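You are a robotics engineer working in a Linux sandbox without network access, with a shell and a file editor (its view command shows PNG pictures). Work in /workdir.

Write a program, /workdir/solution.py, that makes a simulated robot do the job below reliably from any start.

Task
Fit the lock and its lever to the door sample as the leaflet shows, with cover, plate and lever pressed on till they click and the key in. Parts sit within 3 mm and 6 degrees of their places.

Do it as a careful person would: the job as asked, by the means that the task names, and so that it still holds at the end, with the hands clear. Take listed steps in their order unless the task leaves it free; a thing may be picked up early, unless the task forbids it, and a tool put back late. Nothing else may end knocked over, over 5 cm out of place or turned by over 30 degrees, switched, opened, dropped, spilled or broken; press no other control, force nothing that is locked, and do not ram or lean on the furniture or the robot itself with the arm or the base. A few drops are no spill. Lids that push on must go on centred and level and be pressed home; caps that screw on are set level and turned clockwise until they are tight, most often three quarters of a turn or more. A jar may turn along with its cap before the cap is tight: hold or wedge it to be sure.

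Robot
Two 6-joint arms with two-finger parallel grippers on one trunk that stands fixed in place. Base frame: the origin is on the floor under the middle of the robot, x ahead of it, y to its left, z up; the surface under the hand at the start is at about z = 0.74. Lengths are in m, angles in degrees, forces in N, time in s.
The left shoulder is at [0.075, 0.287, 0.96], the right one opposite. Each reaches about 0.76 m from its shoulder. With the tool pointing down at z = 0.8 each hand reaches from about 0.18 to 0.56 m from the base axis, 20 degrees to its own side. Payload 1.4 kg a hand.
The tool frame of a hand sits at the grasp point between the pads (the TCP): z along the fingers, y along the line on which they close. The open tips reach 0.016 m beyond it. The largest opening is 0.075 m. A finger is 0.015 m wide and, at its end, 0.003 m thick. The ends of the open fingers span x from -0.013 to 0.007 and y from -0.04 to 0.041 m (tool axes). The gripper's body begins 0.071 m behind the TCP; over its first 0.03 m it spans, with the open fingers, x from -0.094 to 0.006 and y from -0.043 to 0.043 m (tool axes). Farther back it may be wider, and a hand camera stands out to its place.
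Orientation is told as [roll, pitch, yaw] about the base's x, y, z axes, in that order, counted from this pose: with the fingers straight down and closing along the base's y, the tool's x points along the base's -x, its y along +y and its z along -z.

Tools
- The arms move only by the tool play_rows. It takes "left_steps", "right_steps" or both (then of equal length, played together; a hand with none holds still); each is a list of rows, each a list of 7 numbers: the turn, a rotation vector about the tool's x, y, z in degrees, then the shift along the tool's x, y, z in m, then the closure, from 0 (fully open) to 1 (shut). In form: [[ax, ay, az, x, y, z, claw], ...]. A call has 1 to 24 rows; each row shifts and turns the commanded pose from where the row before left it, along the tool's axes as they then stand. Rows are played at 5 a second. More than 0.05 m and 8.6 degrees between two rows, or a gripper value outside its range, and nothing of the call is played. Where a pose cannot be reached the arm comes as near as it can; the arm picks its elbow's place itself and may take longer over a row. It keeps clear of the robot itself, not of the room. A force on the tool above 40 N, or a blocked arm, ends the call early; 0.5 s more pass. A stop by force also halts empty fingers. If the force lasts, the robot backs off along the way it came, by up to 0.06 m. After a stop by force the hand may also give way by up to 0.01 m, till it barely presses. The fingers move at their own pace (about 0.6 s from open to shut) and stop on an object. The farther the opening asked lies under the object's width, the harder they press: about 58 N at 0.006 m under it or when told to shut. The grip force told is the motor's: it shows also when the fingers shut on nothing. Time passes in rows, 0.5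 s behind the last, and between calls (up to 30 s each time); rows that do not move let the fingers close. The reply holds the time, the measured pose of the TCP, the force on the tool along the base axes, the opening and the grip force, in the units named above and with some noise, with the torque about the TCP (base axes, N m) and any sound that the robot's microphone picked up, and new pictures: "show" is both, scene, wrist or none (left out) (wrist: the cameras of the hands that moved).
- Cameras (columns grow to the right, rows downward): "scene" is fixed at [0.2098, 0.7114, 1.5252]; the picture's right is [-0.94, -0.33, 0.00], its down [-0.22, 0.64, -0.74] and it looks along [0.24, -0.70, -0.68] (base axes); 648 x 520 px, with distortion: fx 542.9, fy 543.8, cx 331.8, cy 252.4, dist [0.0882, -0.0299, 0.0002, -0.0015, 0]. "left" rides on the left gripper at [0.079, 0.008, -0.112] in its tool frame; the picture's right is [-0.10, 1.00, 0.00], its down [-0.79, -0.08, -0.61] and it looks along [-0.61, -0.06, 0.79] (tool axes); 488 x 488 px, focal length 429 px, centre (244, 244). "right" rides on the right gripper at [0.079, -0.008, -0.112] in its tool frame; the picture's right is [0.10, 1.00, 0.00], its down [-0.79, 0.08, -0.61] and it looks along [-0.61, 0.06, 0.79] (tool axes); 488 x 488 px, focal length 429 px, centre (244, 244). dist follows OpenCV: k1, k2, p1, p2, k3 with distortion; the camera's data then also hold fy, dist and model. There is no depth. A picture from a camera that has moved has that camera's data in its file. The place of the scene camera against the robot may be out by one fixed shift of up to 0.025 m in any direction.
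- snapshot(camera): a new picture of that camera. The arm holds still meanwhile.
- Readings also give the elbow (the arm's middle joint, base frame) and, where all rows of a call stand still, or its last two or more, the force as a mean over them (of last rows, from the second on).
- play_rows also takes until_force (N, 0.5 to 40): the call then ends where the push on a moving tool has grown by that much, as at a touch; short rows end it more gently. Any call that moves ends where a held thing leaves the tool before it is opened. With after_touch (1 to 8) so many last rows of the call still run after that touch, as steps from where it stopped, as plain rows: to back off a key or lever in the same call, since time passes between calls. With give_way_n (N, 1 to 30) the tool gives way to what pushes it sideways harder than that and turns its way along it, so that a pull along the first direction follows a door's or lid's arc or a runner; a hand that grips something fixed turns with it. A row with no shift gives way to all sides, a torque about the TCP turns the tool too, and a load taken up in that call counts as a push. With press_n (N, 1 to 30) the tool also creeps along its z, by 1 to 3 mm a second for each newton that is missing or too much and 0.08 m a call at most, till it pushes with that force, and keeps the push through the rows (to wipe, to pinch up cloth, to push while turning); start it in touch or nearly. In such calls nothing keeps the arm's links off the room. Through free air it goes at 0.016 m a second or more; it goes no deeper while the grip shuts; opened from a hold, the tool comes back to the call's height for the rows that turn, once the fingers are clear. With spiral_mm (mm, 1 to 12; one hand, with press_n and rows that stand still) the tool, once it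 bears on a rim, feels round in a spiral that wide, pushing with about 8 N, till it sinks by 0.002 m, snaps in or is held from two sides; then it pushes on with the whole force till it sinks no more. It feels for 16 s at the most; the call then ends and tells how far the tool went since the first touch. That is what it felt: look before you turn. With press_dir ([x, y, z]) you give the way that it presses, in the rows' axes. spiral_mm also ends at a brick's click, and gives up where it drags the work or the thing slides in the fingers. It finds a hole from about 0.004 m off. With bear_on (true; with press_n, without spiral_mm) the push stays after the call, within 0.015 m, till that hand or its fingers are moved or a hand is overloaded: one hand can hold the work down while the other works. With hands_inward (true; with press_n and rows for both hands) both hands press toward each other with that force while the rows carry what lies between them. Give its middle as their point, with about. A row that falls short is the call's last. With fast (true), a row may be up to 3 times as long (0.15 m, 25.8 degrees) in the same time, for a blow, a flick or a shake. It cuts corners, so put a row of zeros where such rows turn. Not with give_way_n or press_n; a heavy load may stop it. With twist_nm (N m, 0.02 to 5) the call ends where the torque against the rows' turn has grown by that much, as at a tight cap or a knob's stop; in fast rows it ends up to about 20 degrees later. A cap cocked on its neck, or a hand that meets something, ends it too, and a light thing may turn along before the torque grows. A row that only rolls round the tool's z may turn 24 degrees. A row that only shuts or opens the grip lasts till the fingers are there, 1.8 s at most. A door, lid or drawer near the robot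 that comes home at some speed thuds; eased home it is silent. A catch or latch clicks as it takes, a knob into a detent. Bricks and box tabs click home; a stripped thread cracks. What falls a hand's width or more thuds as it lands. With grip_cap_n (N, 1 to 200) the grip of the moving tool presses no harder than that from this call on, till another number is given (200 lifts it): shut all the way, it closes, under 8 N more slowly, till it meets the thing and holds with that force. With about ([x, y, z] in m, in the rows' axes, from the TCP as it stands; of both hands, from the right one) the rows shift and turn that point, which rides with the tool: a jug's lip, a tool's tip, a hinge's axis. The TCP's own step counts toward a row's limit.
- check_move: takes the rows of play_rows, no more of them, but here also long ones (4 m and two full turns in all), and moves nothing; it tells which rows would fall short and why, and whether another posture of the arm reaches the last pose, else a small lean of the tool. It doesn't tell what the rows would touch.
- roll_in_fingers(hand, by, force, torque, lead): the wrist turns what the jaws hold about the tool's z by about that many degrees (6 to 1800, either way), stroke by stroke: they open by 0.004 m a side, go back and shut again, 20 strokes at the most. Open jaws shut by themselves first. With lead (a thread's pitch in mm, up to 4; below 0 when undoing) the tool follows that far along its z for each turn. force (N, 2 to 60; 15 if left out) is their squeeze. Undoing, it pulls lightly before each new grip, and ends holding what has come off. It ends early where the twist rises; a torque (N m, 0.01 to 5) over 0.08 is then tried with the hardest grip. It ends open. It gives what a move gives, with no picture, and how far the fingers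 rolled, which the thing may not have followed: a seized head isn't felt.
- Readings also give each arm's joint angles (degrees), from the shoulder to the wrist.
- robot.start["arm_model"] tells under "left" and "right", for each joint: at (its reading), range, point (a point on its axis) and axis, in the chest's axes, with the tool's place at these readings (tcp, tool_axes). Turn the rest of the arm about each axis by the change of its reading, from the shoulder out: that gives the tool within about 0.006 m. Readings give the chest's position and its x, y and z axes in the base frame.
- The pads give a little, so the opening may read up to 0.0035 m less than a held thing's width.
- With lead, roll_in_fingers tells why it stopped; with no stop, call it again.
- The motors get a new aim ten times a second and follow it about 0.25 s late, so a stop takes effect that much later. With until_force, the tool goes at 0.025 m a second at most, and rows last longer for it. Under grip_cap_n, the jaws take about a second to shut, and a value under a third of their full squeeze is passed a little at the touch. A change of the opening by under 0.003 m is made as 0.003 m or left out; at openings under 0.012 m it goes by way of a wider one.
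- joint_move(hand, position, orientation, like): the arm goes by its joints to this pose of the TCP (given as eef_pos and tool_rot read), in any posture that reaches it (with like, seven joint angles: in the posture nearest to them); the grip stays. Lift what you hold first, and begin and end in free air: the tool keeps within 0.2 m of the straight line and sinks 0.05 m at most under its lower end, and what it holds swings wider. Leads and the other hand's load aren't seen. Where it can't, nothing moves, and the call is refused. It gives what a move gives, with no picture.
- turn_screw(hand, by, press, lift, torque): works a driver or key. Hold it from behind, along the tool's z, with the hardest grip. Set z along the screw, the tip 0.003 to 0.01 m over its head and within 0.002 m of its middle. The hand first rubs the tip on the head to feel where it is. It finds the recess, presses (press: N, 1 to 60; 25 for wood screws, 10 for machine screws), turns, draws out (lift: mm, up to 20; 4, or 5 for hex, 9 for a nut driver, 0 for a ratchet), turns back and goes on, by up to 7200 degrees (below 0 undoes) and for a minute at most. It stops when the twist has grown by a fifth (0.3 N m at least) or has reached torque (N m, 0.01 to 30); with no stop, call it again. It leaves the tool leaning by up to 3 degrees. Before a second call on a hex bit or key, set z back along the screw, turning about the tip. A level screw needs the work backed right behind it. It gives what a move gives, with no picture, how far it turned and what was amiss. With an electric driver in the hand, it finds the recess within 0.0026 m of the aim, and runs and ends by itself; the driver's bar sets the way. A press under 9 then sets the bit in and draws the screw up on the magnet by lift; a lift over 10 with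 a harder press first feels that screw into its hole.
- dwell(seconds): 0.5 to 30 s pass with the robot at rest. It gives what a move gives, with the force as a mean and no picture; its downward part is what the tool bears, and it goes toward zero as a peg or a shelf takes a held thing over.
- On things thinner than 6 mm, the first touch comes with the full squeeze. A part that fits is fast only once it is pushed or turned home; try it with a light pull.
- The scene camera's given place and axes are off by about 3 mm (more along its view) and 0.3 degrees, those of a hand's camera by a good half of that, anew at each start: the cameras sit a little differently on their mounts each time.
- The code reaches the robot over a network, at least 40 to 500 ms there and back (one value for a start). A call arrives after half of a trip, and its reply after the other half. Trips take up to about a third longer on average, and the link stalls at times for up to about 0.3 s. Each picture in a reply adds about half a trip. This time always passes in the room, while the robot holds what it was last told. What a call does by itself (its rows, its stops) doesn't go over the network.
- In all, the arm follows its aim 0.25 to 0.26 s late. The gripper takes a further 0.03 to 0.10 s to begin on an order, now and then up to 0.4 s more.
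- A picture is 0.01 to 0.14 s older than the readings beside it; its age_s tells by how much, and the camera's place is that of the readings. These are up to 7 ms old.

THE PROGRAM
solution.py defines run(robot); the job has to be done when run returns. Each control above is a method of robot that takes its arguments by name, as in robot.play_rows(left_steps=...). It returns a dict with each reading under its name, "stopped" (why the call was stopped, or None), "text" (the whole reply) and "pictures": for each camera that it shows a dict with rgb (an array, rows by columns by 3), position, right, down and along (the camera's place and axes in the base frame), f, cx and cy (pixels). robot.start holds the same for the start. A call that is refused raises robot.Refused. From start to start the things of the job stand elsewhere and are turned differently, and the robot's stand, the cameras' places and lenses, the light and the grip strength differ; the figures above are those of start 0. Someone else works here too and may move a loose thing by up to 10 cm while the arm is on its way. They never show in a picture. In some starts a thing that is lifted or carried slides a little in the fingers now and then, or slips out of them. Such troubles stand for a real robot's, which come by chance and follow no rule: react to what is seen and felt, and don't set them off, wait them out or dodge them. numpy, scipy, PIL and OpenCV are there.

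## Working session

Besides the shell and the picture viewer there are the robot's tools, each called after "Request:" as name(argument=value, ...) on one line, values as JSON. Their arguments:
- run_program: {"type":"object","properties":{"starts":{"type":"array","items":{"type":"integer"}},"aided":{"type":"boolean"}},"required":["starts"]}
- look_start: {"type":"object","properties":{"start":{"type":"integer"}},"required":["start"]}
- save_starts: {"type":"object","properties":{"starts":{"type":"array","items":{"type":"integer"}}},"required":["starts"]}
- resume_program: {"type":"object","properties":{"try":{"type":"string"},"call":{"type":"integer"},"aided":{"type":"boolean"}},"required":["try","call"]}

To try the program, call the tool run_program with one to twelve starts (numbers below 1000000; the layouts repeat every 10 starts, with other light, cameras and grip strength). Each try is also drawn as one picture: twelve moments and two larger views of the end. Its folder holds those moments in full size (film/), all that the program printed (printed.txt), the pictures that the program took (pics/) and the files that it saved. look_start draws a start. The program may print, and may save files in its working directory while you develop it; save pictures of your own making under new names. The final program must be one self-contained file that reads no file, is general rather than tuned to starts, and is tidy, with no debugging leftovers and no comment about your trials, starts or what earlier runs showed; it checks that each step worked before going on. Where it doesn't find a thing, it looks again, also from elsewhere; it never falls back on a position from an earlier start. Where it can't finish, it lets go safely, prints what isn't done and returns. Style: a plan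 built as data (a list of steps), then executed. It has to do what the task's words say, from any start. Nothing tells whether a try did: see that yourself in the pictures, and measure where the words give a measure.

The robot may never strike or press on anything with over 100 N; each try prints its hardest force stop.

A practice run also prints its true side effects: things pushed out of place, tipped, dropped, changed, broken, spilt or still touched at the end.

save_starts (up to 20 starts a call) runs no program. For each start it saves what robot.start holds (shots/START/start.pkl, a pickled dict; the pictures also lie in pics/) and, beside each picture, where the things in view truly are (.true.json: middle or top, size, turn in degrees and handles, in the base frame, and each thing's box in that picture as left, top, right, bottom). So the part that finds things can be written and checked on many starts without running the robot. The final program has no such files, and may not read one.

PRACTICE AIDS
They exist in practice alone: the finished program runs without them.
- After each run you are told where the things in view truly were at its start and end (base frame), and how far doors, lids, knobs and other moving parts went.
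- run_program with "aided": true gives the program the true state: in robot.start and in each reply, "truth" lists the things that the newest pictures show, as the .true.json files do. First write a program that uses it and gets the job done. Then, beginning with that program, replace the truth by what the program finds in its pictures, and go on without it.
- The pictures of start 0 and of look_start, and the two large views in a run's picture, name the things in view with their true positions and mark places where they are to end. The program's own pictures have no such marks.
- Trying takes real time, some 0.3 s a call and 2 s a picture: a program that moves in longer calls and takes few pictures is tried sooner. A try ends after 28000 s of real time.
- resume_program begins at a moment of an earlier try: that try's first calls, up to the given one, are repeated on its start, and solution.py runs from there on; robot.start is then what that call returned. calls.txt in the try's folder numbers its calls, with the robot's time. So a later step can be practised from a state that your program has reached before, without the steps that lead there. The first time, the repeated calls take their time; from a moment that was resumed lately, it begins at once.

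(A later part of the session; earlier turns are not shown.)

```bash
cd /workdir && cat src/h_search_fallen.py src/i_search.py src/z_main.py
```

```text
# ---------------------------------------------------------------- parts that have fallen

class Pinch:
    """A place at which the fingers can close on a part that lies anyhow. Lengths are in millimetres."""

    PAD = np.array([(x, 0, z) for z in np.arange(-10, 16, 0.5) for x in np.arange(7, -5 - 0.84 * (15.5 - z), -0.5)])

    def __init__(self, middle, across, width, cost=0.0, slack=14, depths=(8, 6, 4.5, 3.5, 2.5, 1.8, 1), way=None):
        self.middle, self.across, self.width = np.array(middle, float), across, width
        self.cost, self.slack, self.depths, self.way = cost, slack, depths, way

    def tool(self, across, way, lean, depth):
        """The tool's pose that has the pads so deep past the pinch, leaned from the way along which they come."""
        axes = np.c_[np.cross(across, way), across, way] @ turn(Y, -lean)
        behind = np.max(self.PAD @ (way @ axes)) - self.PAD @ (way @ axes)
        return pose((self.middle - axes @ self.PAD[np.abs(behind - depth) < 0.4].mean(0)) * MM, axes)

    def free_grips(self):
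        """Yields grips from all round, for a part that is held up in the air."""
        first = unit(np.cross(self.across, np.eye(3)[np.abs(self.across).argmin()]))
        for across, angle in product((self.across, -self.across), range(0, 360, 30)):
            way = turn(across, angle) @ first
            yield Grip(self.tool(across, way, 0, self.depths[0]), self.width, self.slack, self.cost, way)

    def grips(self, place, relief):
        """Yields grips for the part at a place on the table, each as deep as what lies below allows."""
        down = -place[2, :3]
        way = down - self.across * (down @ self.across) if self.way is None else self.way * (self.way @ down)
        if way @ down < 0.67:
            return
        way = unit(way)
        tips = np.vstack([hand_shape(width * MM).cloud for width in (self.width, self.width + self.slack)])
        for across, lean in product((self.across, -self.across), range(-30, 51, 10)):
            for depth in self.depths:
                tool = self.tool(across, way, lean, depth)
                if relief.drop(carry(place @ tool, tips)) > 0.0006:
                    cost = self.cost + 0.08 * abs(lean - 5) + 15 * np.sqrt(1.001 - way @ down) + 8 / depth
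                    yield Grip(tool, self.width, self.slack, cost, way, touch=depth < 3)
                    break


def pinches_round(middle, axis, width, **options):
    """Pinches from all sides on a round bar or disc."""
    return [Pinch(middle, turn(axis, angle) @ Y, width, **options) for angle in range(0, 180, 15)]


class Stray:
    """A part as it may lie after a fall.

    It tends to lie with one of the directions `downs` below. Its `twins` are turns after which it looks
    nearly the same, and after a `reversal` it is the same. `tint` tells for its `probes` whether they
    are steel (0), brass (1), red (2), dull steel (3) or black (4).
    """

    def __init__(self, shape, downs, twins, pinches, tint=lambda points: 0, probes=None, reversal=np.eye(4)):
        self.shape, self.downs, self.twins, self.pinches, self.reversal = shape.unshaded(), downs, twins, pinches, reversal
        self.probes = np.array(probes) * MM if probes else shape.core(28)
        self.tints = tint(self.probes / MM) + np.zeros(len(self.probes), int)


def flips(centre, axes=(X, Y, Z)):
    return [about(centre, turn(axis, 180)) for axis in axes]


def spins(centre, angles):
    return [flip @ about(centre, turn(Z, angle)) for flip in (np.eye(4), *flips(centre, [Y])) for angle in angles][1:]


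def strays():
    keyhole = dict(slack=6, depths=(5.5, 4, 2.5), way=Z)
    cup = pinches_round((0, 0, -4.45), Z, 54, slack=20)
    return {
        "lock": Stray(lock_shape(), [(0.03, 0, -1), (0.03, 0, 1)], flips((-13.65, -30, 0)),
                      [Pinch((15.05, -83, 0), X, 19.3, **keyhole), Pinch((-30.2, -83, 0), X, 49.6, 2, **keyhole)]
                      + [Pinch((x, y, 0), Z, 14) for x, y in ((5, -30), (-15, -90), (-15, 30))],
                      probes=list(product(np.linspace(-47, 20, 4), np.linspace(-107, 47, 7), [0]))),
        "cylinder": Stray(cylinder_shape(), [(1, -0.165, 0), (-1, -0.165, 0), -Z, Z], flips((0, -8, -33.3)),
                          [Pinch((0, y, z), across, width, 0.1 * (-z - 42)) for z in (-42, -52, -60)
                           for y, across, width in ((0, X, 17), (-8, Y, 33))], lambda points: 1),
        "spindle": Stray(spindle_shape(), [X, -Z], [flat(0, 0, 0, 30), flat(0, 0, 0, 60)],
                         [Pinch((0, 0, z), across, 8, 0.08 * (-z - 48)) for z in (-48, -62, -78) for across in (X, Y)],
                         lambda points: 3, reversal=about((0, 0, -46), turn(X, 180))),
        "rose": Stray(rose_shape(), [Z, (0, 0.37, -1), -Z], spins((0, 0, -3.9), range(0, 180, 20)),
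                      pinches_round((0, 0, -3.9), Z, 50, slack=20), lambda points: 4),
        "cover": Stray(cover_shape(), [Z, -Z], flips((0, 0, -4.45), [Y]), cup),
        "plate": Stray(plate_shape(), [Z, -Z], spins((0, 0, -4.45), range(0, 360, 30)), cup),
        "lever": Stray(lever_shape(), [Y, -Y, -Z], [],
                       [pinch for x in (50, 70, 95) for pinch in pinches_round((x, 0, 50.4), X, 19, cost=0.1 * (x - 50))]
                       + pinches_round((0, 0, 10), Z, 19, cost=6)),
        "key": Stray(key_shape(), [X, -Z], [],
                     [Pinch((0, 0, -14), Y, 24.9), Pinch((0, 0, -27), Y, 14), Pinch((0, 0, -41), Y, 8.6),
                      Pinch((0, 0, -44), X, 2.4), Pinch((0, 0, -16), X, 5.7)],
                     lambda points: 2 * (points[:, 2] > -24)),
    }


class Relief:
    """The height of the known things over the table, on a grid."""

    CELL = 0.003

    def __init__(self, eyes, without=()):
        self.corner = np.array([BENCH[0], BENCH[2]])
        xs, ys = np.arange(*BENCH[:2], self.CELL), np.arange(*BENCH[2:], self.CELL)
        self.points = np.stack(np.meshgrid(xs, ys, [0.0], indexing="ij"), -1)[:, :, 0]
        for name in [name for name in eyes.shapes if name not in without and eyes.belief.parent[name] != "room"]:
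            shape, place = eyes.shapes[name], eyes.belief.between("table", name)[0]
            cloud = carry(place, shape.cloud)
            (i0, j0), (i1, j1) = self.cells(cloud.min(0)), np.add(self.cells(cloud.max(0)), 1)
            patch = self.points[i0:i1, j0:j1]
            for planes in shape.solids:
                slopes = planes[:, :3] @ place[2, :3] + 1e-9
                heights = -(carry(inv(place), patch * (1, 1, 0)) @ planes[:, :3].T + planes[:, 3]) / slopes
                top, bottom = heights[..., slopes > 0].min(-1), heights[..., slopes < 0].max(-1)
                patch[..., 2] = np.maximum(patch[..., 2], np.where(top > bottom, top, 0))
        self.heights = cv2.erode(self.points[..., 2], np.ones((2, 2)))

    def cells(self, points):
        cells = np.clip(np.round((points[..., :2] - self.corner) / self.CELL), 0, np.subtract(self.points.shape[:2], 1))
        return tuple(np.moveaxis(cells.astype(int), -1, 0))

    def drop(self, points):
        """How far a thing, given by points on it, can sink till it rests; also for many at once."""
        return (points[..., 2] - self.heights[self.cells(points)]).min(-1)


class Sighting:
    """A pose on the table, the fits in the single pictures that bear it out, and its height over what lies below."""

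    def __init__(self, place, fits=(), afloat=0.0, proof=1.0):
        self.place, self.fits, self.afloat, self.proof, self.home = place, fits, afloat, proof, None
        self.quality = sum(fit.count * fit.quality for fit in fits) / max(sum(fit.count for fit in fits), 1)
        self.clear = sum(fit.good(0.52, 45) for fit in fits)
        self.merit = sum(fit.count * (fit.quality - 0.4) for fit in fits) * (0.7 + 0.3 * np.clip(proof, -1, 1))
        self.merit -= 3000 * max(abs(afloat) - 0.002, 0)

    def promising(self):
        return self.merit > 15 and self.quality > 0.44

    def convincing(self):
        return self.quality >= 0.55 and self.clear >= 3 and abs(self.afloat) < 0.005 and self.proof > 0.5


class Hunt:
    """Works out from several pictures how a part lies, whichever way that is.

    Poses are drawn at random, let down on what lies below and judged by the colours that they cover.
    The best ones, and their twins, are then fitted to the pictures' edges. Light things may have been
    knocked away by the part, so poses are also let down as if those were not there. Each time that a
    place is examined in vain, it loses some of its promise.
    """

    LIGHT = ("rest", "cylinder", "plate", "cover")
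    FARTHEST = 0.68

    def __init__(self, eyes, name, stray):
        self.eyes, self.name, self.stray, self.shape, self.views = eyes, name, stray, stray.shape, []
        self.probes, self.tints, self.hull = stray.probes, stray.tints, spaced(self.shape.cloud, 70)
        self.random, self.grid = np.random.default_rng(0), Relief(eyes, eyes.shapes)
        self.promise = np.ones(self.grid.heights.shape)

    def add(self, picture):
        table = self.eyes.belief.between(picture.camera, "table")[0]
        blockers = self.eyes.blockers(picture, self.name)
        free = picture.open_pixels([(shape, place, 0.001) for shape, place, _ in blockers if shape.radius < 0.09])
        free, window = free[..., None].astype(np.float32), (2 * min(int(self.shape.radius / MM), 60),) * 2
        around = cv2.blur(picture.tints * free, window) / (cv2.blur(free, window)[..., None] + 0.01)
        stains = cv2.GaussianBlur((picture.tints - 0.6 * around - 0.25) * free, (0, 0), 2.5)
        stains[[0, -1]], stains[:, [0, -1]] = 0, 0
        self.views.append((picture, table, blockers, stains))
        loose = [name for name in self.LIGHT if self.eyes.belief.parent.get(name) == "table"]
        self.reliefs = Relief(self.eyes), Relief(self.eyes, loose)

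    def colouring(self, points, tints):
        """How well the latest pictures show these tints at these points."""
        total = 0
        for picture, table, _, stains in self.views[-5:]:
            whole = np.clip(picture.pixels(carry(table, points)) + 0.5, 0, picture.size - 1).astype(np.int32)
            total = total + stains[whole[..., 1], whole[..., 0], tints]
        return total

    def let_down(self, places, turns, bare):
        """Lets many poses down onto the one relief or the other and gives their scores."""
        hulls = self.hull @ turns.transpose(0, 2, 1) + places[:, None]
        for relief, chosen in zip(self.reliefs, (~bare, bare)):
            places[chosen, 2] -= relief.drop(hulls[chosen])
        probes = self.probes @ turns.transpose(0, 2, 1) + places[:, None]
        promise = self.promise[self.grid.cells(probes.mean(1))]
        return self.colouring(probes, self.tints).mean(1) * promise - (probes[..., 0].mean(1) > self.FARTHEST)

    def guesses(self, centre, scatter=0.1, count=30000, chains=240):
        """A few unlike poses round a point whose colours agree with the pictures."""
        random, spots = self.random, self.reliefs[0].points[::2, ::2].reshape(-1, 3)
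        seen = np.max([self.colouring(spots + height * Z, self.tints[0]) for height in (0.004, 0.015, 0.03)], 0)
        seen *= self.promise[self.grid.cells(spots)] * (spots[:, 0] < self.FARTHEST)
        odds = np.maximum(seen, 0.01) ** 2 * np.exp(-0.5 * (((spots - centre)[:, :2] / scatter) ** 2).sum(1))
        lying = Rotation.concatenate([lying_on(down) for down in self.stray.downs])
        tilts = random.normal(size=(count, 3)) * random.choice([0, 0, 0.15, 0.35, 0.9], (count, 1))
        turns = Rotation.from_rotvec(tilts) * Rotation.from_rotvec(random.uniform(0, 2 * np.pi, (count, 1)) * Z)
        turns = turns * lying[random.integers(len(lying), size=count)]
        anchors, bare = random.choice(self.probes[self.tints == self.tints[0]], count), random.random(count) < 0.3
        middles = random.choice(spots, count, p=odds / odds.sum()) + turns.apply(self.shape.middle - anchors)
        places = middles - turns.apply(self.shape.middle)
        scores = self.let_down(places, turns.as_matrix(), bare)
        best = np.argsort(-scores)[:chains]
        for size in (1, 0.7, 0.5, 0.3, 0.2):
            pick = np.repeat(best, 30)
            jolts = random.normal(size=(len(pick), 6)) * size * (np.arange(len(pick)) % 30 > 0)[:, None]
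            turns = Rotation.from_rotvec(jolts[:, 3:] * (0.5, 0.5, 1) * 0.008 / self.shape.radius) * turns[pick]
            middles, bare = middles[pick] + 0.005 * jolts[:, :3], bare[pick]
            places = middles - turns.apply(self.shape.middle)
            scores = self.let_down(places, turns.as_matrix(), bare)
            best = np.arange(chains) * 30 + scores.reshape(chains, 30).argmax(1)
        found = []
        for k in sorted(best, key=lambda k: -scores[k]):
            place = pose(places[k], turns[k].as_matrix())
            near = [other for other in found if np.linalg.norm(carry(other, self.shape.middle) - carry(place, self.shape.middle)) < 0.03]
            if len(found) < 10 and len(near) < 6 and all(self.unlike(place, other) > 0.002 for other in near):
                found.append(place)
        return found

    def unlike(self, first, second):
        """How far two poses of the part are from filling the same room."""
        return self.shape.distances(carry(inv(second) @ first, self.probes)).max()

    def keyway(self, place):
        """How far the pictures bear out that the cylinder has its dark keyway at its top and not at its foot."""
        slot = [(x, y, 0) for y in (-3, 0, 3) for x in np.arange(-3, 3.1, 0.5)]
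        points = np.array(slot + [(x, y, 0) for x in (-5.5, 5.5) for y in (-3, 0, 3)] + [(0, -12, 0), (0, -18, 0)]) * MM
        total = 0.0
        for (picture, table, blockers, _), (end, sign) in product(self.views, ((0 * Z, 1), (-0.0666 * Z, -1))):
            seen = carry(table @ place, points + end)
            facing = sign * unit(inv(table @ place)[:3, 3] - end)[2]
            if facing > 0.25 and picture.unblocked(seen, blockers).all():
                light = picture.at(picture.smooth[..., :2].sum(2), picture.pixels(seen))
                contrast = 1 - light[:len(slot)].reshape(3, -1).min(1).mean() / (np.median(light[len(slot):]) + 1)
                total += sign * facing * np.clip(contrast / 0.15 - 1, -1, 1)
        return total

    def examine(self, place, shift_mm, sunk=False):
        """Fits a pose to the edges of all pictures at once, moving its outline by about so many millimetres."""
        slopes = adjoint(pose(self.shape.middle))
        arms = np.linalg.norm((self.shape.high - self.shape.low) * (1 - np.eye(3)), axis=1) / 2
        cov = slopes @ spread(shift_mm, np.degrees(shift_mm * MM / arms)) @ slopes.T
        views = [(view, view[0].project(self.shape, view[1] @ place, view[2])) for view in self.views]
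        views = [(*view[:3], edges) for view, edges in views if len(edges[0]) > 25][-6:]
        if not views:
< truncated lines 250-255 >
...        for picture, table, blockers, _ in views:
                fit = refine(picture, self.shape, table @ place, table @ place, near, blockers, 5)
                temper = np.linalg.inv(np.eye(6) + fit.information @ spread(1, 0.3)) * fit.quality ** 2
                information = information + temper @ fit.information
                pull = pull + temper @ (fit.pull + fit.information @ six_of(inv(table @ place) @ fit.place))
                fits.append(fit)
            place = place @ nudge(np.linalg.solve(information, pull))
        afloat = 0.0 if sunk else min((relief.drop(carry(place, self.shape.cloud)) for relief in self.reliefs), key=abs)
        return Sighting(place, fits, afloat, self.keyway(place) if self.name == "cylinder" else 1.0)

    def best(self, guesses, homes=()):
        """The best sighting that comes of some guesses, and of homes: poses in the holes of other things."""
        found = sorted((self.examine(place, 4) for place in guesses), key=lambda sighting: -sighting.merit)
        found += [self.examine(first.place @ twin, 2) for first in found[:2] for twin in (np.eye(4), *self.stray.twins)]
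        for parent, local in homes:
            place = self.eyes.belief.between("table", parent)[0] @ local
            sighting = self.examine(place, 1.5, sunk=True)
            if self.unlike(sighting.place, place) < 0.002:
                sighting.home, sighting.merit = (parent, local), 1.1 * sighting.merit
                found.append(sighting)
        middles = np.array([carry(sighting.place, self.shape.middle) for sighting in found])
        near = (np.linalg.norm(self.grid.points[:, :, None, :2] - middles[:, :2], axis=-1) < 0.03).any(-1)
        self.promise[near] *= 0.75
        return max(found, key=lambda sighting: sighting.merit)


# ---------------------------------------------------------------- looking

class Lookout:
    """Takes the cameras to where they see what is wanted."""

    SURVEY = [(0.33, -35, 0.33, 20), (0.42, -33, 0.26, 24), (0.33, 8, 0.33, 20), (0.2, 10, 0.27, 3), (0.2, -40, 0.27, 3)]
    SPOTS = np.array(list(product(np.arange(0.23, 0.72, 0.08), np.arange(-0.52, 0.53, 0.08), [TABLE + 0.02])))
    LENIENCE = 0.06

    def __init__(self, arms):
        self.arms, self.eyes, self.belief = arms, arms.eyes, arms.belief
        self.calibrated, self.strayed, self.leads = set(), set(), {}
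        self.seen = np.zeros(len(self.SPOTS))

    def landmarks(self, picture):
        for name in ("door", "holder"):
            if name in self.eyes.shapes:
                self.eyes.see(picture, name, quality=0.5, count=45)

    def picture(self, hand):
        """Takes a picture and fits the landmarks in it."""
        picture = self.arms.picture(hand)
        self.landmarks(picture)
        return picture

    def look(self, hand, name, **options):
        return self.eyes.see(self.picture(hand), name, **options)

    def confirm(self, hand, name):
        """Looks whether a thing is where it is believed to be. One on the table may have shifted or be turned."""
        picture = self.picture(hand)
        fit = self.eyes.see(picture, name, (spread(0.5, 0.3), spread(2, 1.5)), 0.4)
        if fit and name == "rose" and name in self.strayed:
            self.eyes.see_lookalikes(picture, name)
        doubtful = not fit or fit.quality < (0.66 if name == "cylinder" else 0.5)
        if doubtful and self.belief.parent[name] == "table" and name not in self.strayed:
            x, y = self.belief.local[name][:2, 3]
            if self.spot(picture, name, (x - 0.12, x + 0.12, y - 0.12, y + 0.12), fit.quality + 0.05 if fit else 0):
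                return
        if not fit:
            raise Missing("the %s is not where it was" % name)

    def calibrate(self, picture):
        """Ties an arm's errors to the door sample by a first sight of it."""
        self.eyes.see_fingers(picture)
        fits = self.eyes.candidates(picture, "door", (0.4, 0.72, -0.2, 0.2))
        if not fits or not self.eyes.convincing("door", fits[0]):
            return
        if "door" in self.eyes.shapes:
            self.belief.learn(picture.camera, "door", fits[0].place, fits[0].information, fits[0].pull)
        else:
            self.eyes.settle(picture, "door", fits[0])
            self.eyes.add("stand", stand_shape(), "door", np.eye(4), spread(0, 0))
        self.calibrated.add(picture.hand)

    def spot(self, picture, name, area=BENCH, quality=0.0, lenience=0.0):
        """Searches a picture for a thing that rests on the table and enters it if it is there. A near miss is kept as a lead."""
        if name == "cover" and "holder" not in self.eyes.shapes:
            return False
        blockers = [(shape, place, 0.008) for shape, place, _ in self.eyes.blockers(picture, name)]
        fits = [fit for fit in self.eyes.candidates(picture, name, area) if self.eyes.convincing(name, fit, self.LENIENCE)
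                and fit.quality > quality and (name != "cover" or picture.unblocked(fit.place[None, :3, 3], blockers)[0])]
        note(picture, name, fits[0] if fits else Fit(np.eye(4)), -1)
        for fit in fits:
            x, y = (self.belief.between("table", picture.camera)[0] @ fit.place)[:2, 3]
            self.leads.setdefault(name, []).append((fit.quality, x, y))
        fits = [fit for fit in fits if self.eyes.convincing(name, fit, lenience)]
        if not fits:
            return False
        self.eyes.settle(picture, name, fits[0])
        if name == "lock":
            self.eyes.add("rest", rest_shape(), "table", self.belief.local[name], spread(0, 0))
        if name == "holder":
            for key, (shape, place, droop) in ON_HOLDER.items():
                if self.belief.parent.get(key, "holder") == "holder":
                    self.eyes.add(key, shape(), "holder", pose(np.array(place) * MM, turn(Y, droop)), spread(0.6, 1.5))
        return True

    def view_from(self, hand, view):
        self.arms.park(partner(hand))
        self.arms.claw[hand] = 0.0
        self.arms.travel(hand, view)
        picture = self.arms.picture(hand)
        if hand in self.calibrated:
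            self.landmarks(picture)
        else:
            self.calibrate(picture)
        return picture

    def scan(self, hand, view, names, area=BENCH, lenience=0.0):
        """Takes a picture from a viewpoint and searches it for those of the things that are not yet found."""
        view = self.arms.within_reach(hand, view)
        if not self.arms.admits(hand, view):
            return
        picture = self.view_from(hand, view)
        self.seen += self.sights(hand, view, self.SPOTS)
        for name in names if hand in self.calibrated else ():
            if name not in self.eyes.shapes:
                self.spot(picture, name, area, lenience=lenience)
            elif name != "holder":
                self.eyes.see(picture, name, quality=0.55, count=self.eyes.kinds[name].least[1])

    def fixed_views(self):
        return [(hand, self.arms.polar(hand, *view)) for hand in HANDS[::-1] for view in self.SURVEY]

    def further_views(self, rank):
        """Yields views of the spots that were seen least; a higher rank gives views from other sides."""
        for _ in range(10):
            least = np.argmin(self.seen + 0.5 * np.linalg.norm(self.SPOTS[:, :2] - (0.4, 0), axis=1))
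            self.seen[least] += 0.3
            yield from islice(self.viewpoints(self.SPOTS[least], 0.06), rank, rank + 1)

    def unfound(self, names):
        return [name for name in names if name not in self.eyes.shapes] + ["door"] * (len(self.calibrated) < 2)

    def survey(self, names):
        """Looks round with both hands, and closer at what is like them, till all these things are found."""
        self.leads = {}
        for views in (self.fixed_views(), self.further_views(0), self.further_views(1), self.fixed_views(), self.further_views(2)):
            for hand, view in views:
                self.scan(hand, view, names)
                if not self.unfound(names):
                    return
            for name in self.unfound(names):
                if name in self.leads:
                    self.search_round(name, *max(self.leads[name])[1:], 0.04)
                    del self.leads[name]
            if not self.unfound(names):
                return
        raise Hopeless("could not find the " + ", ".join(self.unfound(names)))

    def sights(self, hand, tool, points):
        """How well the hand's camera would see each of these points from a pose of the tool."""
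        mount = self.belief.local[hand + " camera"]
        seen, eye = carry(inv(tool @ mount), points), (tool @ mount)[:3, 3]
        free = (np.abs(seen[:, :2]).max(1) < 0.48 * seen[:, 2]) & (seen[:, 2] > 0.1)
        free &= ~finger_shape(Arms.OPEN).hides(carry(inv(tool), points), mount[:3, 3], 0.006)
        for shape, place in self.arms.obstacles(hand):
            free &= ~shape.hides(carry(inv(place), points), carry(inv(place), eye))
        return free * np.minimum(0.3 / np.linalg.norm(seen, axis=1), 1) ** 3

    def viewpoints(self, target, scatter):
        """Yields hands and poses from which the cameras see the region round a point, from ever other sides."""
        views = []
        for hand in HANDS:
            mount = self.belief.local[hand + " camera"]
            bearing = np.degrees(np.arctan2(*(target - self.arms.chains[hand].base)[1::-1]))
            for swing, lean, distance in product(range(-60, 61, 30), range(-15, 46, 15), (0.25, 0.32, 0.42)):
                axes = downward(bearing + swing, lean)
                tool = pose(target - axes @ carry(mount, distance * unit((0, -0.2, 1))), axes)
                if self.arms.margin(hand, tool) > 5 and tool[2, 3] > TABLE + 0.125:
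                    views.append((hand, tool, unit((tool @ mount)[:3, 3] - target)))
        points = target + np.random.default_rng(0).normal(size=(60, 3)) * (scatter, scatter, 0)
        sights = np.array([self.sights(hand, tool, points) for hand, tool, _ in views]).reshape(-1, len(points))
        unseen, fresh = np.ones(len(points)), np.array([side[2] for _, _, side in views])
        while (sights @ unseen * fresh).any():
            best = np.argmax(sights @ unseen * fresh)
            hand, tool, side = views[best]
            fresh[best] = 0
            if self.arms.admits(hand, tool, 0.025):
                unseen *= 1 - 0.5 * sights[best]
                fresh *= [1 - 0.8 * max(side @ view[2], 0) ** 8 for view in views]
                yield hand, tool

    def search_round(self, name, x, y, reach):
        """Searches round a place from several sides, with ever more lenience. Tells whether the thing was found."""
        views = self.viewpoints(np.array([x, y, TABLE + 0.02]), 0.45 * reach)
        for lenience, (hand, view) in zip(np.linspace(0, self.LENIENCE, 5), views):
            self.scan(hand, view, [name], (x - reach, x + reach, y - reach, y + reach), lenience)
            if name in self.eyes.shapes:
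                return True
        return False

    def find_again(self, name):
        """Searches round its old place for a thing that may have been set elsewhere. Tells whether it was found."""
        x, y = self.belief.between("table", name)[0][:2, 3]
        for key in [name] + [key for key in ON_HOLDER if self.belief.parent[key] == name]:
            self.eyes.shapes.pop(key, None)
        return self.search_round(name, x, y, 0.16)

    def hunt(self, name, stray, homes):
        """Searches for a part that may lie anyhow: round where it was, at what looks like it, and ever farther off."""
        table, kept = self.belief.place("table"), [self.belief.between("table", name)[0]]
        homes = [*homes, ("table", kept[0])]
        last = target = carry(kept[0], stray.shape.middle) * (1, 1, 0) + 0.02 * Z
        self.eyes.shapes.pop(name, None)
        self.belief.loosen("holder", spread((1.5, 1.5, 0), (0, 0, 1)))
        hunt, views = Hunt(self.eyes, name, stray), self.viewpoints(carry(table, target), 0.05)
        seen, leads = np.zeros(len(self.SPOTS)), []
        for count in [3] + [2] * 15:
            for hand, view in islice(views, count):
                picture = self.view_from(hand, view)
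                if "rest" in self.eyes.shapes:
                    self.eyes.see(picture, "rest", (spread(0.5, 0.3), spread((8, 8, 0.1), (0.1, 0.1, 5))), 0.58, 80)
                hunt.add(picture)
                seen += self.sights(hand, view, self.SPOTS)
            sighting = hunt.best(hunt.guesses(target) + kept, homes) if hunt.views else Sighting(np.eye(4))
            middle = carry(sighting.place, stray.shape.middle)
            note("HUNT", name, middle / MM, sighting.place[2, :3] * 10, "merit %.0f q %.2f clear %d afloat %.1f proof %.1f" % (sighting.merit, sighting.quality, sighting.clear, sighting.afloat / MM, sighting.proof), sighting.home and sighting.home[0])
            if sighting.convincing():
                return self.enter(name, stray, sighting)
            if sighting.promising() and sum(np.linalg.norm(middle - lead) < 0.03 for lead in leads) < 3:
                leads.append(middle)
                aim, kept = middle, [sighting.place]
            else:
                least = np.argmin(seen + 4 * np.linalg.norm(self.SPOTS[:, :2] - last[:2], axis=1))
                seen[least] += 0.5
                aim, kept = carry(inv(table), self.SPOTS[least]), []
            if np.linalg.norm(aim - target) > 0.03:
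                target, views = aim, self.viewpoints(carry(table, aim), 0.02 if kept else 0.06)
        raise Hopeless("the %s is lost" % name)

    def enter(self, name, stray, sighting):
        """Takes a sighting into the belief. A rest that the part would lie in must have been knocked away."""
        place = shifted(sighting.place, -sighting.afloat * Z)
        if place[:3, 2] @ (0.3, 0, 1) < 0:
            place = place @ stray.reversal
        self.eyes.add(name, stray.shape, *(sighting.home or ("table", place)), spread(1.5, 2))
        self.strayed.add(name)
        if "rest" in self.eyes.shapes and gap(stray.shape, place, self.eyes.shapes["rest"], self.belief.local["rest"]) < -0.004:
            del self.eyes.shapes["rest"]


# ---------------------------------------------------------------- the plan

PLAN = [
    ("survey", "holder", "lock", "cylinder", "plate", "cover"),
    ("fit", "lock"),
    ("fit", "cylinder"),
    ("fit", "spindle"),
    ("fit", "rose"),
    ("fit", "cover"),
    ("fit", "plate"),
    ("fit", "lever"),
    ("fit", "key"),
    ("withdraw",),
]


def run(robot):
    fitter = Fitter(robot)
    for number, (action, *things) in enumerate(PLAN):
        try:
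            getattr(fitter, action)(*things)
        except (Setback, robot.Refused) as trouble:
            print("Stopped: %s." % trouble)
            print("Not done: %s." % "; ".join(" ".join(step) for step in PLAN[number:]))
            fitter.give_up(robot.Refused)
            return
    print("The lock and its lever are fitted and the key is in.")
```

```bash
cd /workdir && cat src/j_plan.py src/h_parts.py
```

```text
# ---------------------------------------------------------------- choosing hands and grips

class Choice:
    """A hand, a grip and the pose that the part is to be brought to."""

    def __init__(self, cost, hand, grip, goal=None):
        self.cost, self.hand, self.grip, self.goal = cost, hand, grip, goal


def cheapest_first(choices):
    return sorted((choice for choice in choices if choice.cost < np.inf), key=lambda choice: choice.cost)


class Planner:
    SPOTS = list(product(np.arange(0.28, 0.47, 0.045), np.arange(-0.3, 0.31, 0.06)))
    MEETINGS = np.array(list(product((0.35, 0.42), (-0.07, 0, 0.07), (TABLE + 0.13, TABLE + 0.2))))

    def __init__(self, arms):
        self.arms, self.eyes, self.belief = arms, arms.eyes, arms.belief
        self.strays, self.random = strays(), np.random.default_rng(0)

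    def placed(self, names):
        return [(self.eyes.shapes[name], self.belief.place(name)) for name in names]

    def loose(self):
        """The small parts that stand on the table."""
        return [name for name in ("cylinder", "plate", "cover") if name in self.eyes.shapes and self.belief.parent[name] == "table"]

    def fitted(self):
        return [name for name in ("door", "cylinder", "rose", "cover", "plate") if name == "door" or self.belief.parent[name] == "door"]

    def beneath(self, part, place):
        """The stands, and the things that a part at this place rests on or against."""
        shape = self.eyes.shapes[part.name]
        return [name for name, other in self.eyes.shapes.items() if name != part.name
                and (name in ("holder", "rest") or gap(shape, place, other, self.belief.place(name), 0.003) < 0.003)]

    def pick_poses(self, hand, part, grip, place):
        """The tool's poses for taking a part that stands at a place: coming near, holding, lifted."""
        tool = place @ grip.tool
        near = self.arms.within_reach(hand, shifted(tool, -0.032 * place[:3, :3] @ grip.way))
        return [near, tool, shifted(tool, (part.lift + 0.008) * Z)]

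    def seat_poses(self, part, grip, seat):
        """The tool's poses for fitting a part: before its seat and in it."""
        door = self.belief.place("door")
        return [door @ shifted(seat, -part.standoff * part.way) @ part.entry @ grip.shut,
                door @ shifted(seat, -0.03 * part.way[0] * part.way) @ grip.shut]

    def strain(self, hand, poses):
        """A cost for nearing the joints' limits, without bound beyond them."""
        margin = self.arms.margin(hand, np.array(poses)).min(0)
        return np.where(margin < 3, np.inf, 30 / np.maximum(margin, 3))

    def bodies(self, hand, part, grip, tool):
        """The hand, the forearm, the wrist and the part at a pose of the tool."""
        load = self.eyes.shapes[part.name], inv(grip.tool)
        return self.arms.bodies(hand, self.arms.chains[hand].joints(tool), grip.opening, load)

    def crowding(self, hand, part, grip, poses, support, without=()):
        """A cost for coming near other things, without bound at a touch. The fingertips may near the support."""
        arms, others = self.arms, (part.name, *support, *without)
        obstacles, supports = arms.obstacles(hand, others), self.placed(support)
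        loose = self.placed(name for name in self.loose() if name not in others)
        least, tips = 0.015, 0.0005
        for tool in poses:
            gripper, *arm, load = self.bodies(hand, part, grip, tool)
            least = arms.room([(hand_shape(grip.opening, False), tool), *arm], supports, limit=least - 0.002) + 0.002
            least = arms.room([gripper, *arm], obstacles, False, least)
            least = arms.room([load], loose, False, least)
            tips = arms.room([gripper], supports, limit=0.0005) if tips > 0 else tips
            if least < 0.004 or tips < -0.0025:
                return np.inf
        return 0.05 / least + 2000 * (0.0005 - tips)

    def seatings(self, hand, part, grips):
        """For each of these grips, the choices of a seat that the hand reaches."""
        seats = [part.seat @ flat(0, 0, 0, spin) for spin in part.turns]
        for grip in grips:
            poses = np.array([self.seat_poses(part, grip, seat) for seat in seats]).transpose(1, 0, 2, 3)
            yield from cheapest_first(Choice(grip.cost + cost, hand, grip, seat)
                                      for cost, seat in zip(self.strain(hand, poses), seats))[:3]

    def clear_at_seat(self, part, choice, without=()):
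        poses = self.seat_poses(part, choice.grip, choice.goal)
        return self.crowding(choice.hand, part, choice.grip, poses, self.fitted(), without)

    def choose(self, part, place, without=()):
        """The best way to bring a part from a place straight to its seat, or None."""
        options, support = [], self.beneath(part, place)
        for hand, grip in product(HANDS, part.grips if tilt_of(place) < 30 else ()):
            if self.strain(hand, [place @ grip.tool]) < np.inf:
                cost = self.strain(hand, self.pick_poses(hand, part, grip, place))
                options += [Choice(option.cost + cost, hand, grip, option.goal) for option in self.seatings(hand, part, [grip])]
        best = Choice(np.inf, None, None)
        for option in cheapest_first(options):
            if option.cost + 6.5 >= best.cost:
                break
            hand, grip = option.hand, option.grip
            option.cost += self.crowding(hand, part, grip, self.pick_poses(hand, part, grip, place), support, without)
            if option.cost < best.cost:
                option.cost += self.clear_at_seat(part, option, without)
            best = min(best, option, key=lambda choice: choice.cost)
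        return best if best.hand else None

    def swept(self, part, choice):
        """The shapes of arm and part at the poses that a choice leads through."""
        hand, grip = choice.hand, choice.grip
        poses = self.pick_poses(hand, part, grip, self.belief.place(part.name)) + self.seat_poses(part, grip, choice.goal)
        return [body for tool in poses for body in self.bodies(hand, part, grip, tool)]

    def pickings(self, hand, part, grips, most):
        """The cheapest of these grips with which a hand can take the part where it is."""
        place, found = self.belief.place(part.name), []
        support = self.beneath(part, place)
        for choice in cheapest_first(Choice(grip.cost + self.strain(hand, self.pick_poses(hand, part, grip, place)), hand, grip)
                                     for grip in grips if self.strain(hand, [place @ grip.tool]) < np.inf):
            choice.cost += self.crowding(hand, part, choice.grip, self.pick_poses(hand, part, choice.grip, place), support)
            found = cheapest_first(found + [choice])
            if len(found) == most:
                break
        return found

    def fittings(self, hand, part, most):
        """The cheapest grips with which a hand can fit the part, each with its seat."""
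        found = []
        for choice in cheapest_first(self.seatings(hand, part, part.grips)):
            if len(found) < most and all(choice.grip is not other.grip for other in found):
                choice.cost += self.clear_at_seat(part, choice)
                found = cheapest_first(found + [choice])
        return found

    def detour(self, part, avoid=()):
        """The best way to stand a part on a free spot of the table from which it can be fitted, or None."""
        place, table = self.belief.place(part.name), self.belief.place("table")
        firsts = [choice for hand in HANDS if tilt_of(place) < 30 for choice in self.pickings(hand, part, part.grips, 16)]
        seconds = [choice for hand in HANDS for choice in self.fittings(hand, part, 4)]
        shape, resting = self.eyes.shapes[part.name], self.eyes.kinds[part.name].resting
        obstacles = self.arms.obstacles(None, [part.name]) + list(avoid)
        options = []
        for x, y in self.SPOTS if firsts and seconds else ():
            room = self.arms.room([(shape, table @ flat(x, y, 0, 0) @ resting)], obstacles, False, 0.07)
            goals = np.array([flat(x, y, 0, yaw) @ resting for yaw in range(0, 360, 20)])
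            there, onward = (np.array([choice.cost + self.strain(choice.hand, [table @ goals @ choice.grip.tool])
                                       for choice in group]) for group in (firsts, seconds))
            for goal, first, cost in zip(goals, there.argmin(0), there.min(0) + onward.min(0)) if room > 0.035 else ():
                cost += 0.2 / room + 5 * apart(table @ goal, place)[0]
                options.append(Choice(cost, firsts[first].hand, firsts[first].grip, goal))
        found = []
        for option in cheapest_first(options)[:60]:
            if len(found) < 5 and all(apart(option.goal, other.goal)[0] > 0.01 for other in found):
                poses = self.pick_poses(option.hand, part, option.grip, table @ option.goal)
                option.cost += self.strain(option.hand, poses) + self.crowding(option.hand, part, option.grip, poses, ())
                onward = option.cost < np.inf and self.choose(part, table @ option.goal)
                if onward:
                    option.cost += onward.cost
                    found.append(option)
        return min(found, key=lambda option: option.cost, default=None)

    # -- passing a part from hand to hand

    def hindrance(self, part, first, second, taker):
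        """A cost for how a hand with the first grip is in the way of one that takes the second, and in its sight."""
        least = 0.015
        for back, other_back, opening in ((0, 0, first.opening), (0, 0.015, first.width), (0, 0.03, first.width),
                                          (0.015, 0, first.opening), (0.03, 0, first.opening)):
            least = gap(hand_shape(opening), shifted(first.tool, -back * first.way),
                        hand_shape(second.opening), shifted(second.tool, -other_back * second.way), least)
            if least < 0.005:
                return np.inf
        giver, eye = inv(first.tool), (second.tool @ self.belief.local[taker + " camera"])[:3, 3]
        points = self.eyes.shapes[part.name].seen_from(eye)[:, :3]
        return 0.06 / least + 20 * hand_shape(first.width).hides(carry(giver, points), carry(giver, eye)).mean()

    def meeting(self, part, first, second):
        """The cost and the pose of the part at which the hands of two choices best meet."""
        arms, shape = self.arms, self.eyes.shapes[part.name]
        places = np.tile(np.eye(4), (15000, 1, 1))
        places[:, :3, :3] = Rotation.from_quat(self.random.normal(size=(len(places), 4))).as_matrix()
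        places[:, :3, 3] = self.random.choice(self.MEETINGS, len(places)) - places[:, :3, :3] @ shape.middle
        tools = {choice: [choice.grip.tool, shifted(choice.grip.tool, -0.035 * choice.grip.way) @ pose(-0.06 * Z)]
                 for choice in (first, second)}
        costs = sum(2 * self.strain(choice.hand, [places @ tool for tool in tools[choice]]) for choice in tools)
        costs += 20 * ((places @ np.r_[shape.middle, 1])[:, 2] - TABLE) + 0.7 * part.weight * (1 - places[:, 2, 2] ** 2)
        obstacles = arms.obstacles(None, [part.name])
        for k in [k for k in np.argsort(costs)[:40] if costs[k] < np.inf]:
            giver, leaving, taker, coming = [self.bodies(choice.hand, part, choice.grip, places[k] @ tool)
                                             for choice in tools for tool in tools[choice]]
            room = min(arms.room(giver + leaving[:-1] + taker[:-1] + coming[:-1], obstacles),
                       arms.room(giver[1:-1], taker, False), arms.room(taker[1:-1], giver, False))
            if room > 0.025:
                return costs[k], places[k]
        return np.inf, None

    def go_betweens(self, hand, part):
        """The cheapest grips with which a hand can hold a part so that the other one can take it and fit it."""
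        stray, lasts = self.strays[part.name], self.fittings(partner(hand), part, 6)
        grips = [grip for pinch in stray.pinches for grip in pinch.free_grips()
                 if lasts and gap(hand_shape(grip.opening), grip.tool, stray.shape, np.eye(4)) > 0.001]
        costs = [min(last.cost + self.hindrance(part, grip, last.grip, last.hand) for last in lasts) for grip in grips]
        return cheapest_first(Choice(grip.cost + cost + 10, hand, grip) for grip, cost in zip(grips, costs))[:40]

    def relay(self, part, firsts, may_return=True):
        """The best of some ways to hold a part for the other hand, with that hand's way to take it; or None.

        That hand takes the part so as to fit it, or else, with no goal, so as to pass it back.
        """
        seconds = {hand: self.fittings(hand, part, 45) + (self.go_betweens(hand, part) if may_return else [])
                   for hand in {partner(first.hand) for first in firsts}}
        pairs = sorted(((first.cost + second.cost, first, second) for first in firsts for second in seconds[partner(first.hand)]),
                       key=lambda pair: pair[0])
        best, tries = (np.inf, None), 0
        for cost, first, second in pairs:
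            if cost + 10 > best[0] or tries > 60:
                break
            cost += self.hindrance(part, first.grip, second.grip, second.hand)
            if cost + 6 < best[0]:
                tries += 1
                more, place = self.meeting(part, first, second)
                if cost + more < best[0] and (second.goal is not None or self.relay(part, [second], False)):
                    best = cost + more, (Choice(cost + more, first.hand, first.grip, place), second)
        return best[1]

    def spare_pickings(self, part):
        """The ways to pick up a part that lies anyhow."""
        stray = self.strays[part.name]
        place, relief = self.belief.between("table", part.name)[0], Relief(self.eyes, [part.name])
        grips = [grip for pinch in stray.pinches for grip in pinch.grips(place, relief)
                 if gap(hand_shape(grip.opening, False), grip.tool, stray.shape, np.eye(4)) > 0.001]
        return [choice for hand in HANDS for choice in self.pickings(hand, part, grips, 40)]

    def shifts(self, shape, place, below):
        """Yields costs and shifts that slide a thing over what lies below it, toward the robot and into free room."""
        table, middle = self.belief.place("table"), carry(place, shape.middle)
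        obstacles = [(other, there) for other, there in self.arms.obstacles(None) if other is not shape]
        for angle, length in product(range(0, 360, 20), (0.04, 0.07, 0.1, 0.14)):
            shift = turn(Z, angle) @ X * length
            drops = below.drop(carry(place, shape.cloud) + np.linspace(0, 1, 10)[:, None, None] * shift)
            if drops.min() > min(drops[0], 0) - 0.002:
                room = self.arms.room([(shape, table @ shifted(place, shift))], obstacles, False, 0.06)
                farther = np.linalg.norm((middle + shift)[:2] - (0.35, 0)) - np.linalg.norm(middle[:2] - (0.35, 0))
                yield 100 * farther + 40 * length - 300 * room + 300 * abs(drops[-1]), shift

    def rake(self, part):
        """The best way to set the shut fingers down beside a part and push it along, or None. Its goal is the shift."""
        shape, table = self.eyes.shapes[part.name], self.belief.place("table")
        place, below = self.belief.between("table", part.name)[0], Relief(self.eyes, [part.name])
        grips, options = grips_from_above(2 * Z, 0, range(0, 360, 30), slack=0), []
        tools, costs = np.array([grip.tool for grip in grips]), np.array([grip.cost for grip in grips])
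        for cost, shift in self.shifts(shape, place, below):
            line = carry(place, shape.middle) - unit(shift) * np.arange(0.2, 0, -0.002)[:, None]
            spot = line[np.argmax(shape.distances(carry(inv(place), line)) < 0.012)] * (1, 1, 0)
            spot -= below.drop(spot + np.linspace(0, 1, 20)[:, None] * shift) * Z
            for hand in HANDS:
                strains = self.strain(hand, [table @ pose(spot + step) @ tools for step in (0.03 * Z, 0 * Z, shift)])
                options += [Choice(cost + more, hand, grip, (spot, shift)) for more, grip in zip(costs + strains, grips)]
        support = self.beneath(part, table @ place)
        for option in cheapest_first(options)[:3000]:
            grip, (spot, shift) = copy(option.grip), option.goal
            grip.tool = inv(place) @ pose(spot) @ grip.tool
            poses = [shifted(table @ place @ grip.tool, step) for step in (0.03 * Z, 0 * Z, 0.5 * shift, shift)]
            if (gap(hand_shape(0), grip.tool, shape, np.eye(4)) > 0.003
                    and self.crowding(option.hand, part, grip, poses, support) < np.inf):
                return Choice(option.cost, option.hand, grip, shift)
        return None

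    def resting_place(self, part, hand, grip):
        """Where a hand can best lay down what it holds, or None. The lock goes on the door, its front over the edge."""
        stray, table, options, found = self.strays[part.name], self.belief.place("table"), [], []
        for y, pitch in product((0, -40, 40), range(0, 17, 4)) if part.name == "lock" else ():
            place = pose(np.array([-22, y, 7]) * MM) @ about(LEADING_CORNER - 7 * Z, turn(Y, pitch))
            options.append(Choice(pitch - 40, hand, grip, self.belief.local["door"] @ place))
        for down in [-Z, *stray.downs]:
            lying = pose(axes=lying_on(down).as_matrix()) @ pose(-stray.shape.middle)
            low = carry(lying, stray.shape.cloud)[:, 2].min()
            fall = max(low + 0.003 - carry(lying @ grip.tool, hand_shape(grip.opening).cloud)[:, 2].min(), 0)
            options += [Choice(400 * fall + 10 * abs(y), hand, grip, flat(x, y, fall - low, yaw) @ lying)
                        for (x, y), yaw in product(self.SPOTS, range(0, 360, 30))]
        for option in options:
            option.cost += self.strain(hand, [table @ shifted(option.goal, height * Z) @ grip.tool for height in (0, 0.04)])
        for option in cheapest_first(options):
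            hovering = stray.shape, table @ shifted(option.goal, 0.015 * Z)
            if len(found) < 12 and self.arms.room([hovering], self.arms.obstacles(hand), False) > 0.012:
                option.cost += self.crowding(hand, part, grip, [table @ option.goal @ grip.tool], ["door"])
                found = cheapest_first(found + [option])
        return found[0] if found else None


# ---------------------------------------------------------------- the parts, their seats and their grips

class Grip:
    """A way to hold a part: the tool's pose in the part's frame, before the fingers shut and after.

    The fingers come along `way`, opened by `slack` more than the width. To get hold of a thin
    part, their tips first have to `touch` what it lies on.
    """

    def __init__(self, tool, width, slack, cost, way, tolerance=(1.3, 1.3, 1.2), shut=None, touch=False):
        self.tool, self.shut = tool, tool if shut is None else shut
        self.width, self.opening = width * MM, (width + slack) * MM
        self.cost, self.way, self.tolerance, self.touch = cost, way, np.array(tolerance) * MM, touch


def grips_from_above(point, width, azimuths, cost=0.0, slack=14):
    """Grips with level closing that bring the fingertips' lowest corner down to a point."""
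    found = []
    for azimuth in azimuths:
        for lean in range(-15, 60, 5):
            axes = downward(azimuth, lean)
            corner = min(((7, 0, 16), (-5, 0, 15)), key=lambda tip: (axes @ tip)[2])
            place = np.add(point, turn(Z, azimuth) @ X * -2 * np.sign(lean + 5)) - axes @ corner
            found.append(Grip(pose(place * MM, axes), width, slack, cost + 0.12 * abs(lean - 5), -Z))
    return found


def lock_grips():
    """Grips from the front: one pad under the forend, the other over it with its tip on the case."""
    found = []
    for dip in range(14, 23, 2):
        along, _, up = turn(Y, dip).T
        for y in (-30, -17, -4):
            lower, upper = np.array([-55, y, -9.8]), np.array([-52, y, 9.8])
            tip = lower + along * (13.5 + (upper - lower) @ along)
            width = max((upper - lower) @ up, (7 - tip[2]) / up[2] - 0.5)
            for swing in range(-28, 29, 4):
                for side in (-1, 1):
                    axes = turn(Y, dip) @ turn(Z, swing) @ np.c_[side * Y, side * Z, X]
                    tool = pose((tip + up * width / 2 - axes @ (1, 0, 15.5)) * MM, axes)
                    cost = 0.35 * (dip - 14) ** 2 + 0.1 * abs(swing) + 0.15 * (y + 30)
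                    shut = about((lower + upper) / 2, turn(Y, 13.5 - dip)) @ tool
                    found.append(Grip(tool, width, 20, cost, along, (3, 2.5, 1.0), shut))
    return found


class Part:
    """How a part is taken and fitted. Lengths are given in millimetres, the seat in the door's frame.

    The part is lifted by `lift` to get free and starts `standoff` before its seat. Its `tip` may
    catch at the distances `catches`, and over the last `snap` it has to be pressed. A part with
    an `entry` pose goes in askew at first.
    """

    def __init__(self, name, seat, grips, lift, standoff, tip=(0, 0, 0), catches=(), snap=0, turns=(0,), twists=True,
                 way=-Z, weight=0.3, middle=(0, 0, 0), entry=None):
        self.name, self.grips, self.turns, self.twists = name, grips, turns, twists
        self.seat, self.way, self.weight = pose(np.array(seat) * MM), way, weight
        self.askew, self.entry = entry is not None, np.eye(4) if entry is None else entry
        self.lift, self.standoff, self.snap = lift * MM, standoff * MM, snap * MM
        self.tip, self.middle, self.catches = np.array(tip) * MM, np.array(middle) * MM, np.array(catches) * MM


LEADING_CORNER = np.array([24.7, -112.3, 0])
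LOCK_DEPTH = 76.6


def parts():
    all_round = range(0, 360, 15)
    return {part.name: part for part in [
        Part("lock", (0, 0, -19.8), lock_grips(), 30, 85, way=X, weight=4.4, middle=(-18, -30, 0),
             entry=about(LEADING_CORNER, turn(Z, 3) @ turn(Y, 3))),
        Part("cylinder", (0, -72, 13.3),
             grips_from_above((0, -3, -10.5), 17, (90, 270)) + grips_from_above((0, -8, -10.5), 33, (0, 180), 3)
             + grips_from_above((0, -1, -10.5), 17, (80, 100, 260, 280), 6),
             15, 60, (0, -6, -68), (54.7, 41.9), weight=2.3, middle=(0, -6, -34)),
        Part("spindle", (0, 0, 37), grips_from_above((0, 0, -22), 8, range(0, 360, 90)),
             32, 60, (0, 0, -92), (55, 42.2), turns=range(0, 360, 90), middle=(0, 0, -46)),
        Part("rose", (0, 0, 7.7), grips_from_above((0, 0, -6), 50, all_round, slack=20),
             18, 52, (0, 0, -7.8), (38, 10), turns=(0, 180)),
        Part("cover", (0, 0, 9), grips_from_above((0, 0, -7), 54, all_round, slack=20),
             12, 43, (0, 0, -5), (30, 7.7), 4, turns=all_round, twists=False),
        Part("plate", (0, -80.1, 8.9), grips_from_above((0, 0, -7), 54, all_round, slack=20),
             12, 21, (0, 8.1, -8.9), (13.3,), 4,
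             entry=pose(2.5 * MM * Y) @ about((0, 8.1, -8.9), turn(X, -12))),
        Part("lever", (0, 0, 9), grips_from_above((0, 0, 28), 19, (0, 180)),
             32, 35, (0, 0, 0), (28.5,), 8, weight=1.5, middle=(45, 0, 45)),
        Part("key", (0, -72, 43.3),
             grips_from_above((0, 0, -16), 5.7, (90, 270)) + grips_from_above((0, 0, -16), 24.9, (0, 180), 3),
             32, 33, (0, 0, -56), (26,)),
    ]}


ON_HOLDER = {"spindle": (spindle_shape, (-40, 75, 67), 0), "rose": (rose_shape, (30, 60, 7.7), 0),
             "lever": (lever_shape, (19.7, -60, 0), 2.2), "key": (key_shape, (-40, -60, 30), 0)}
```

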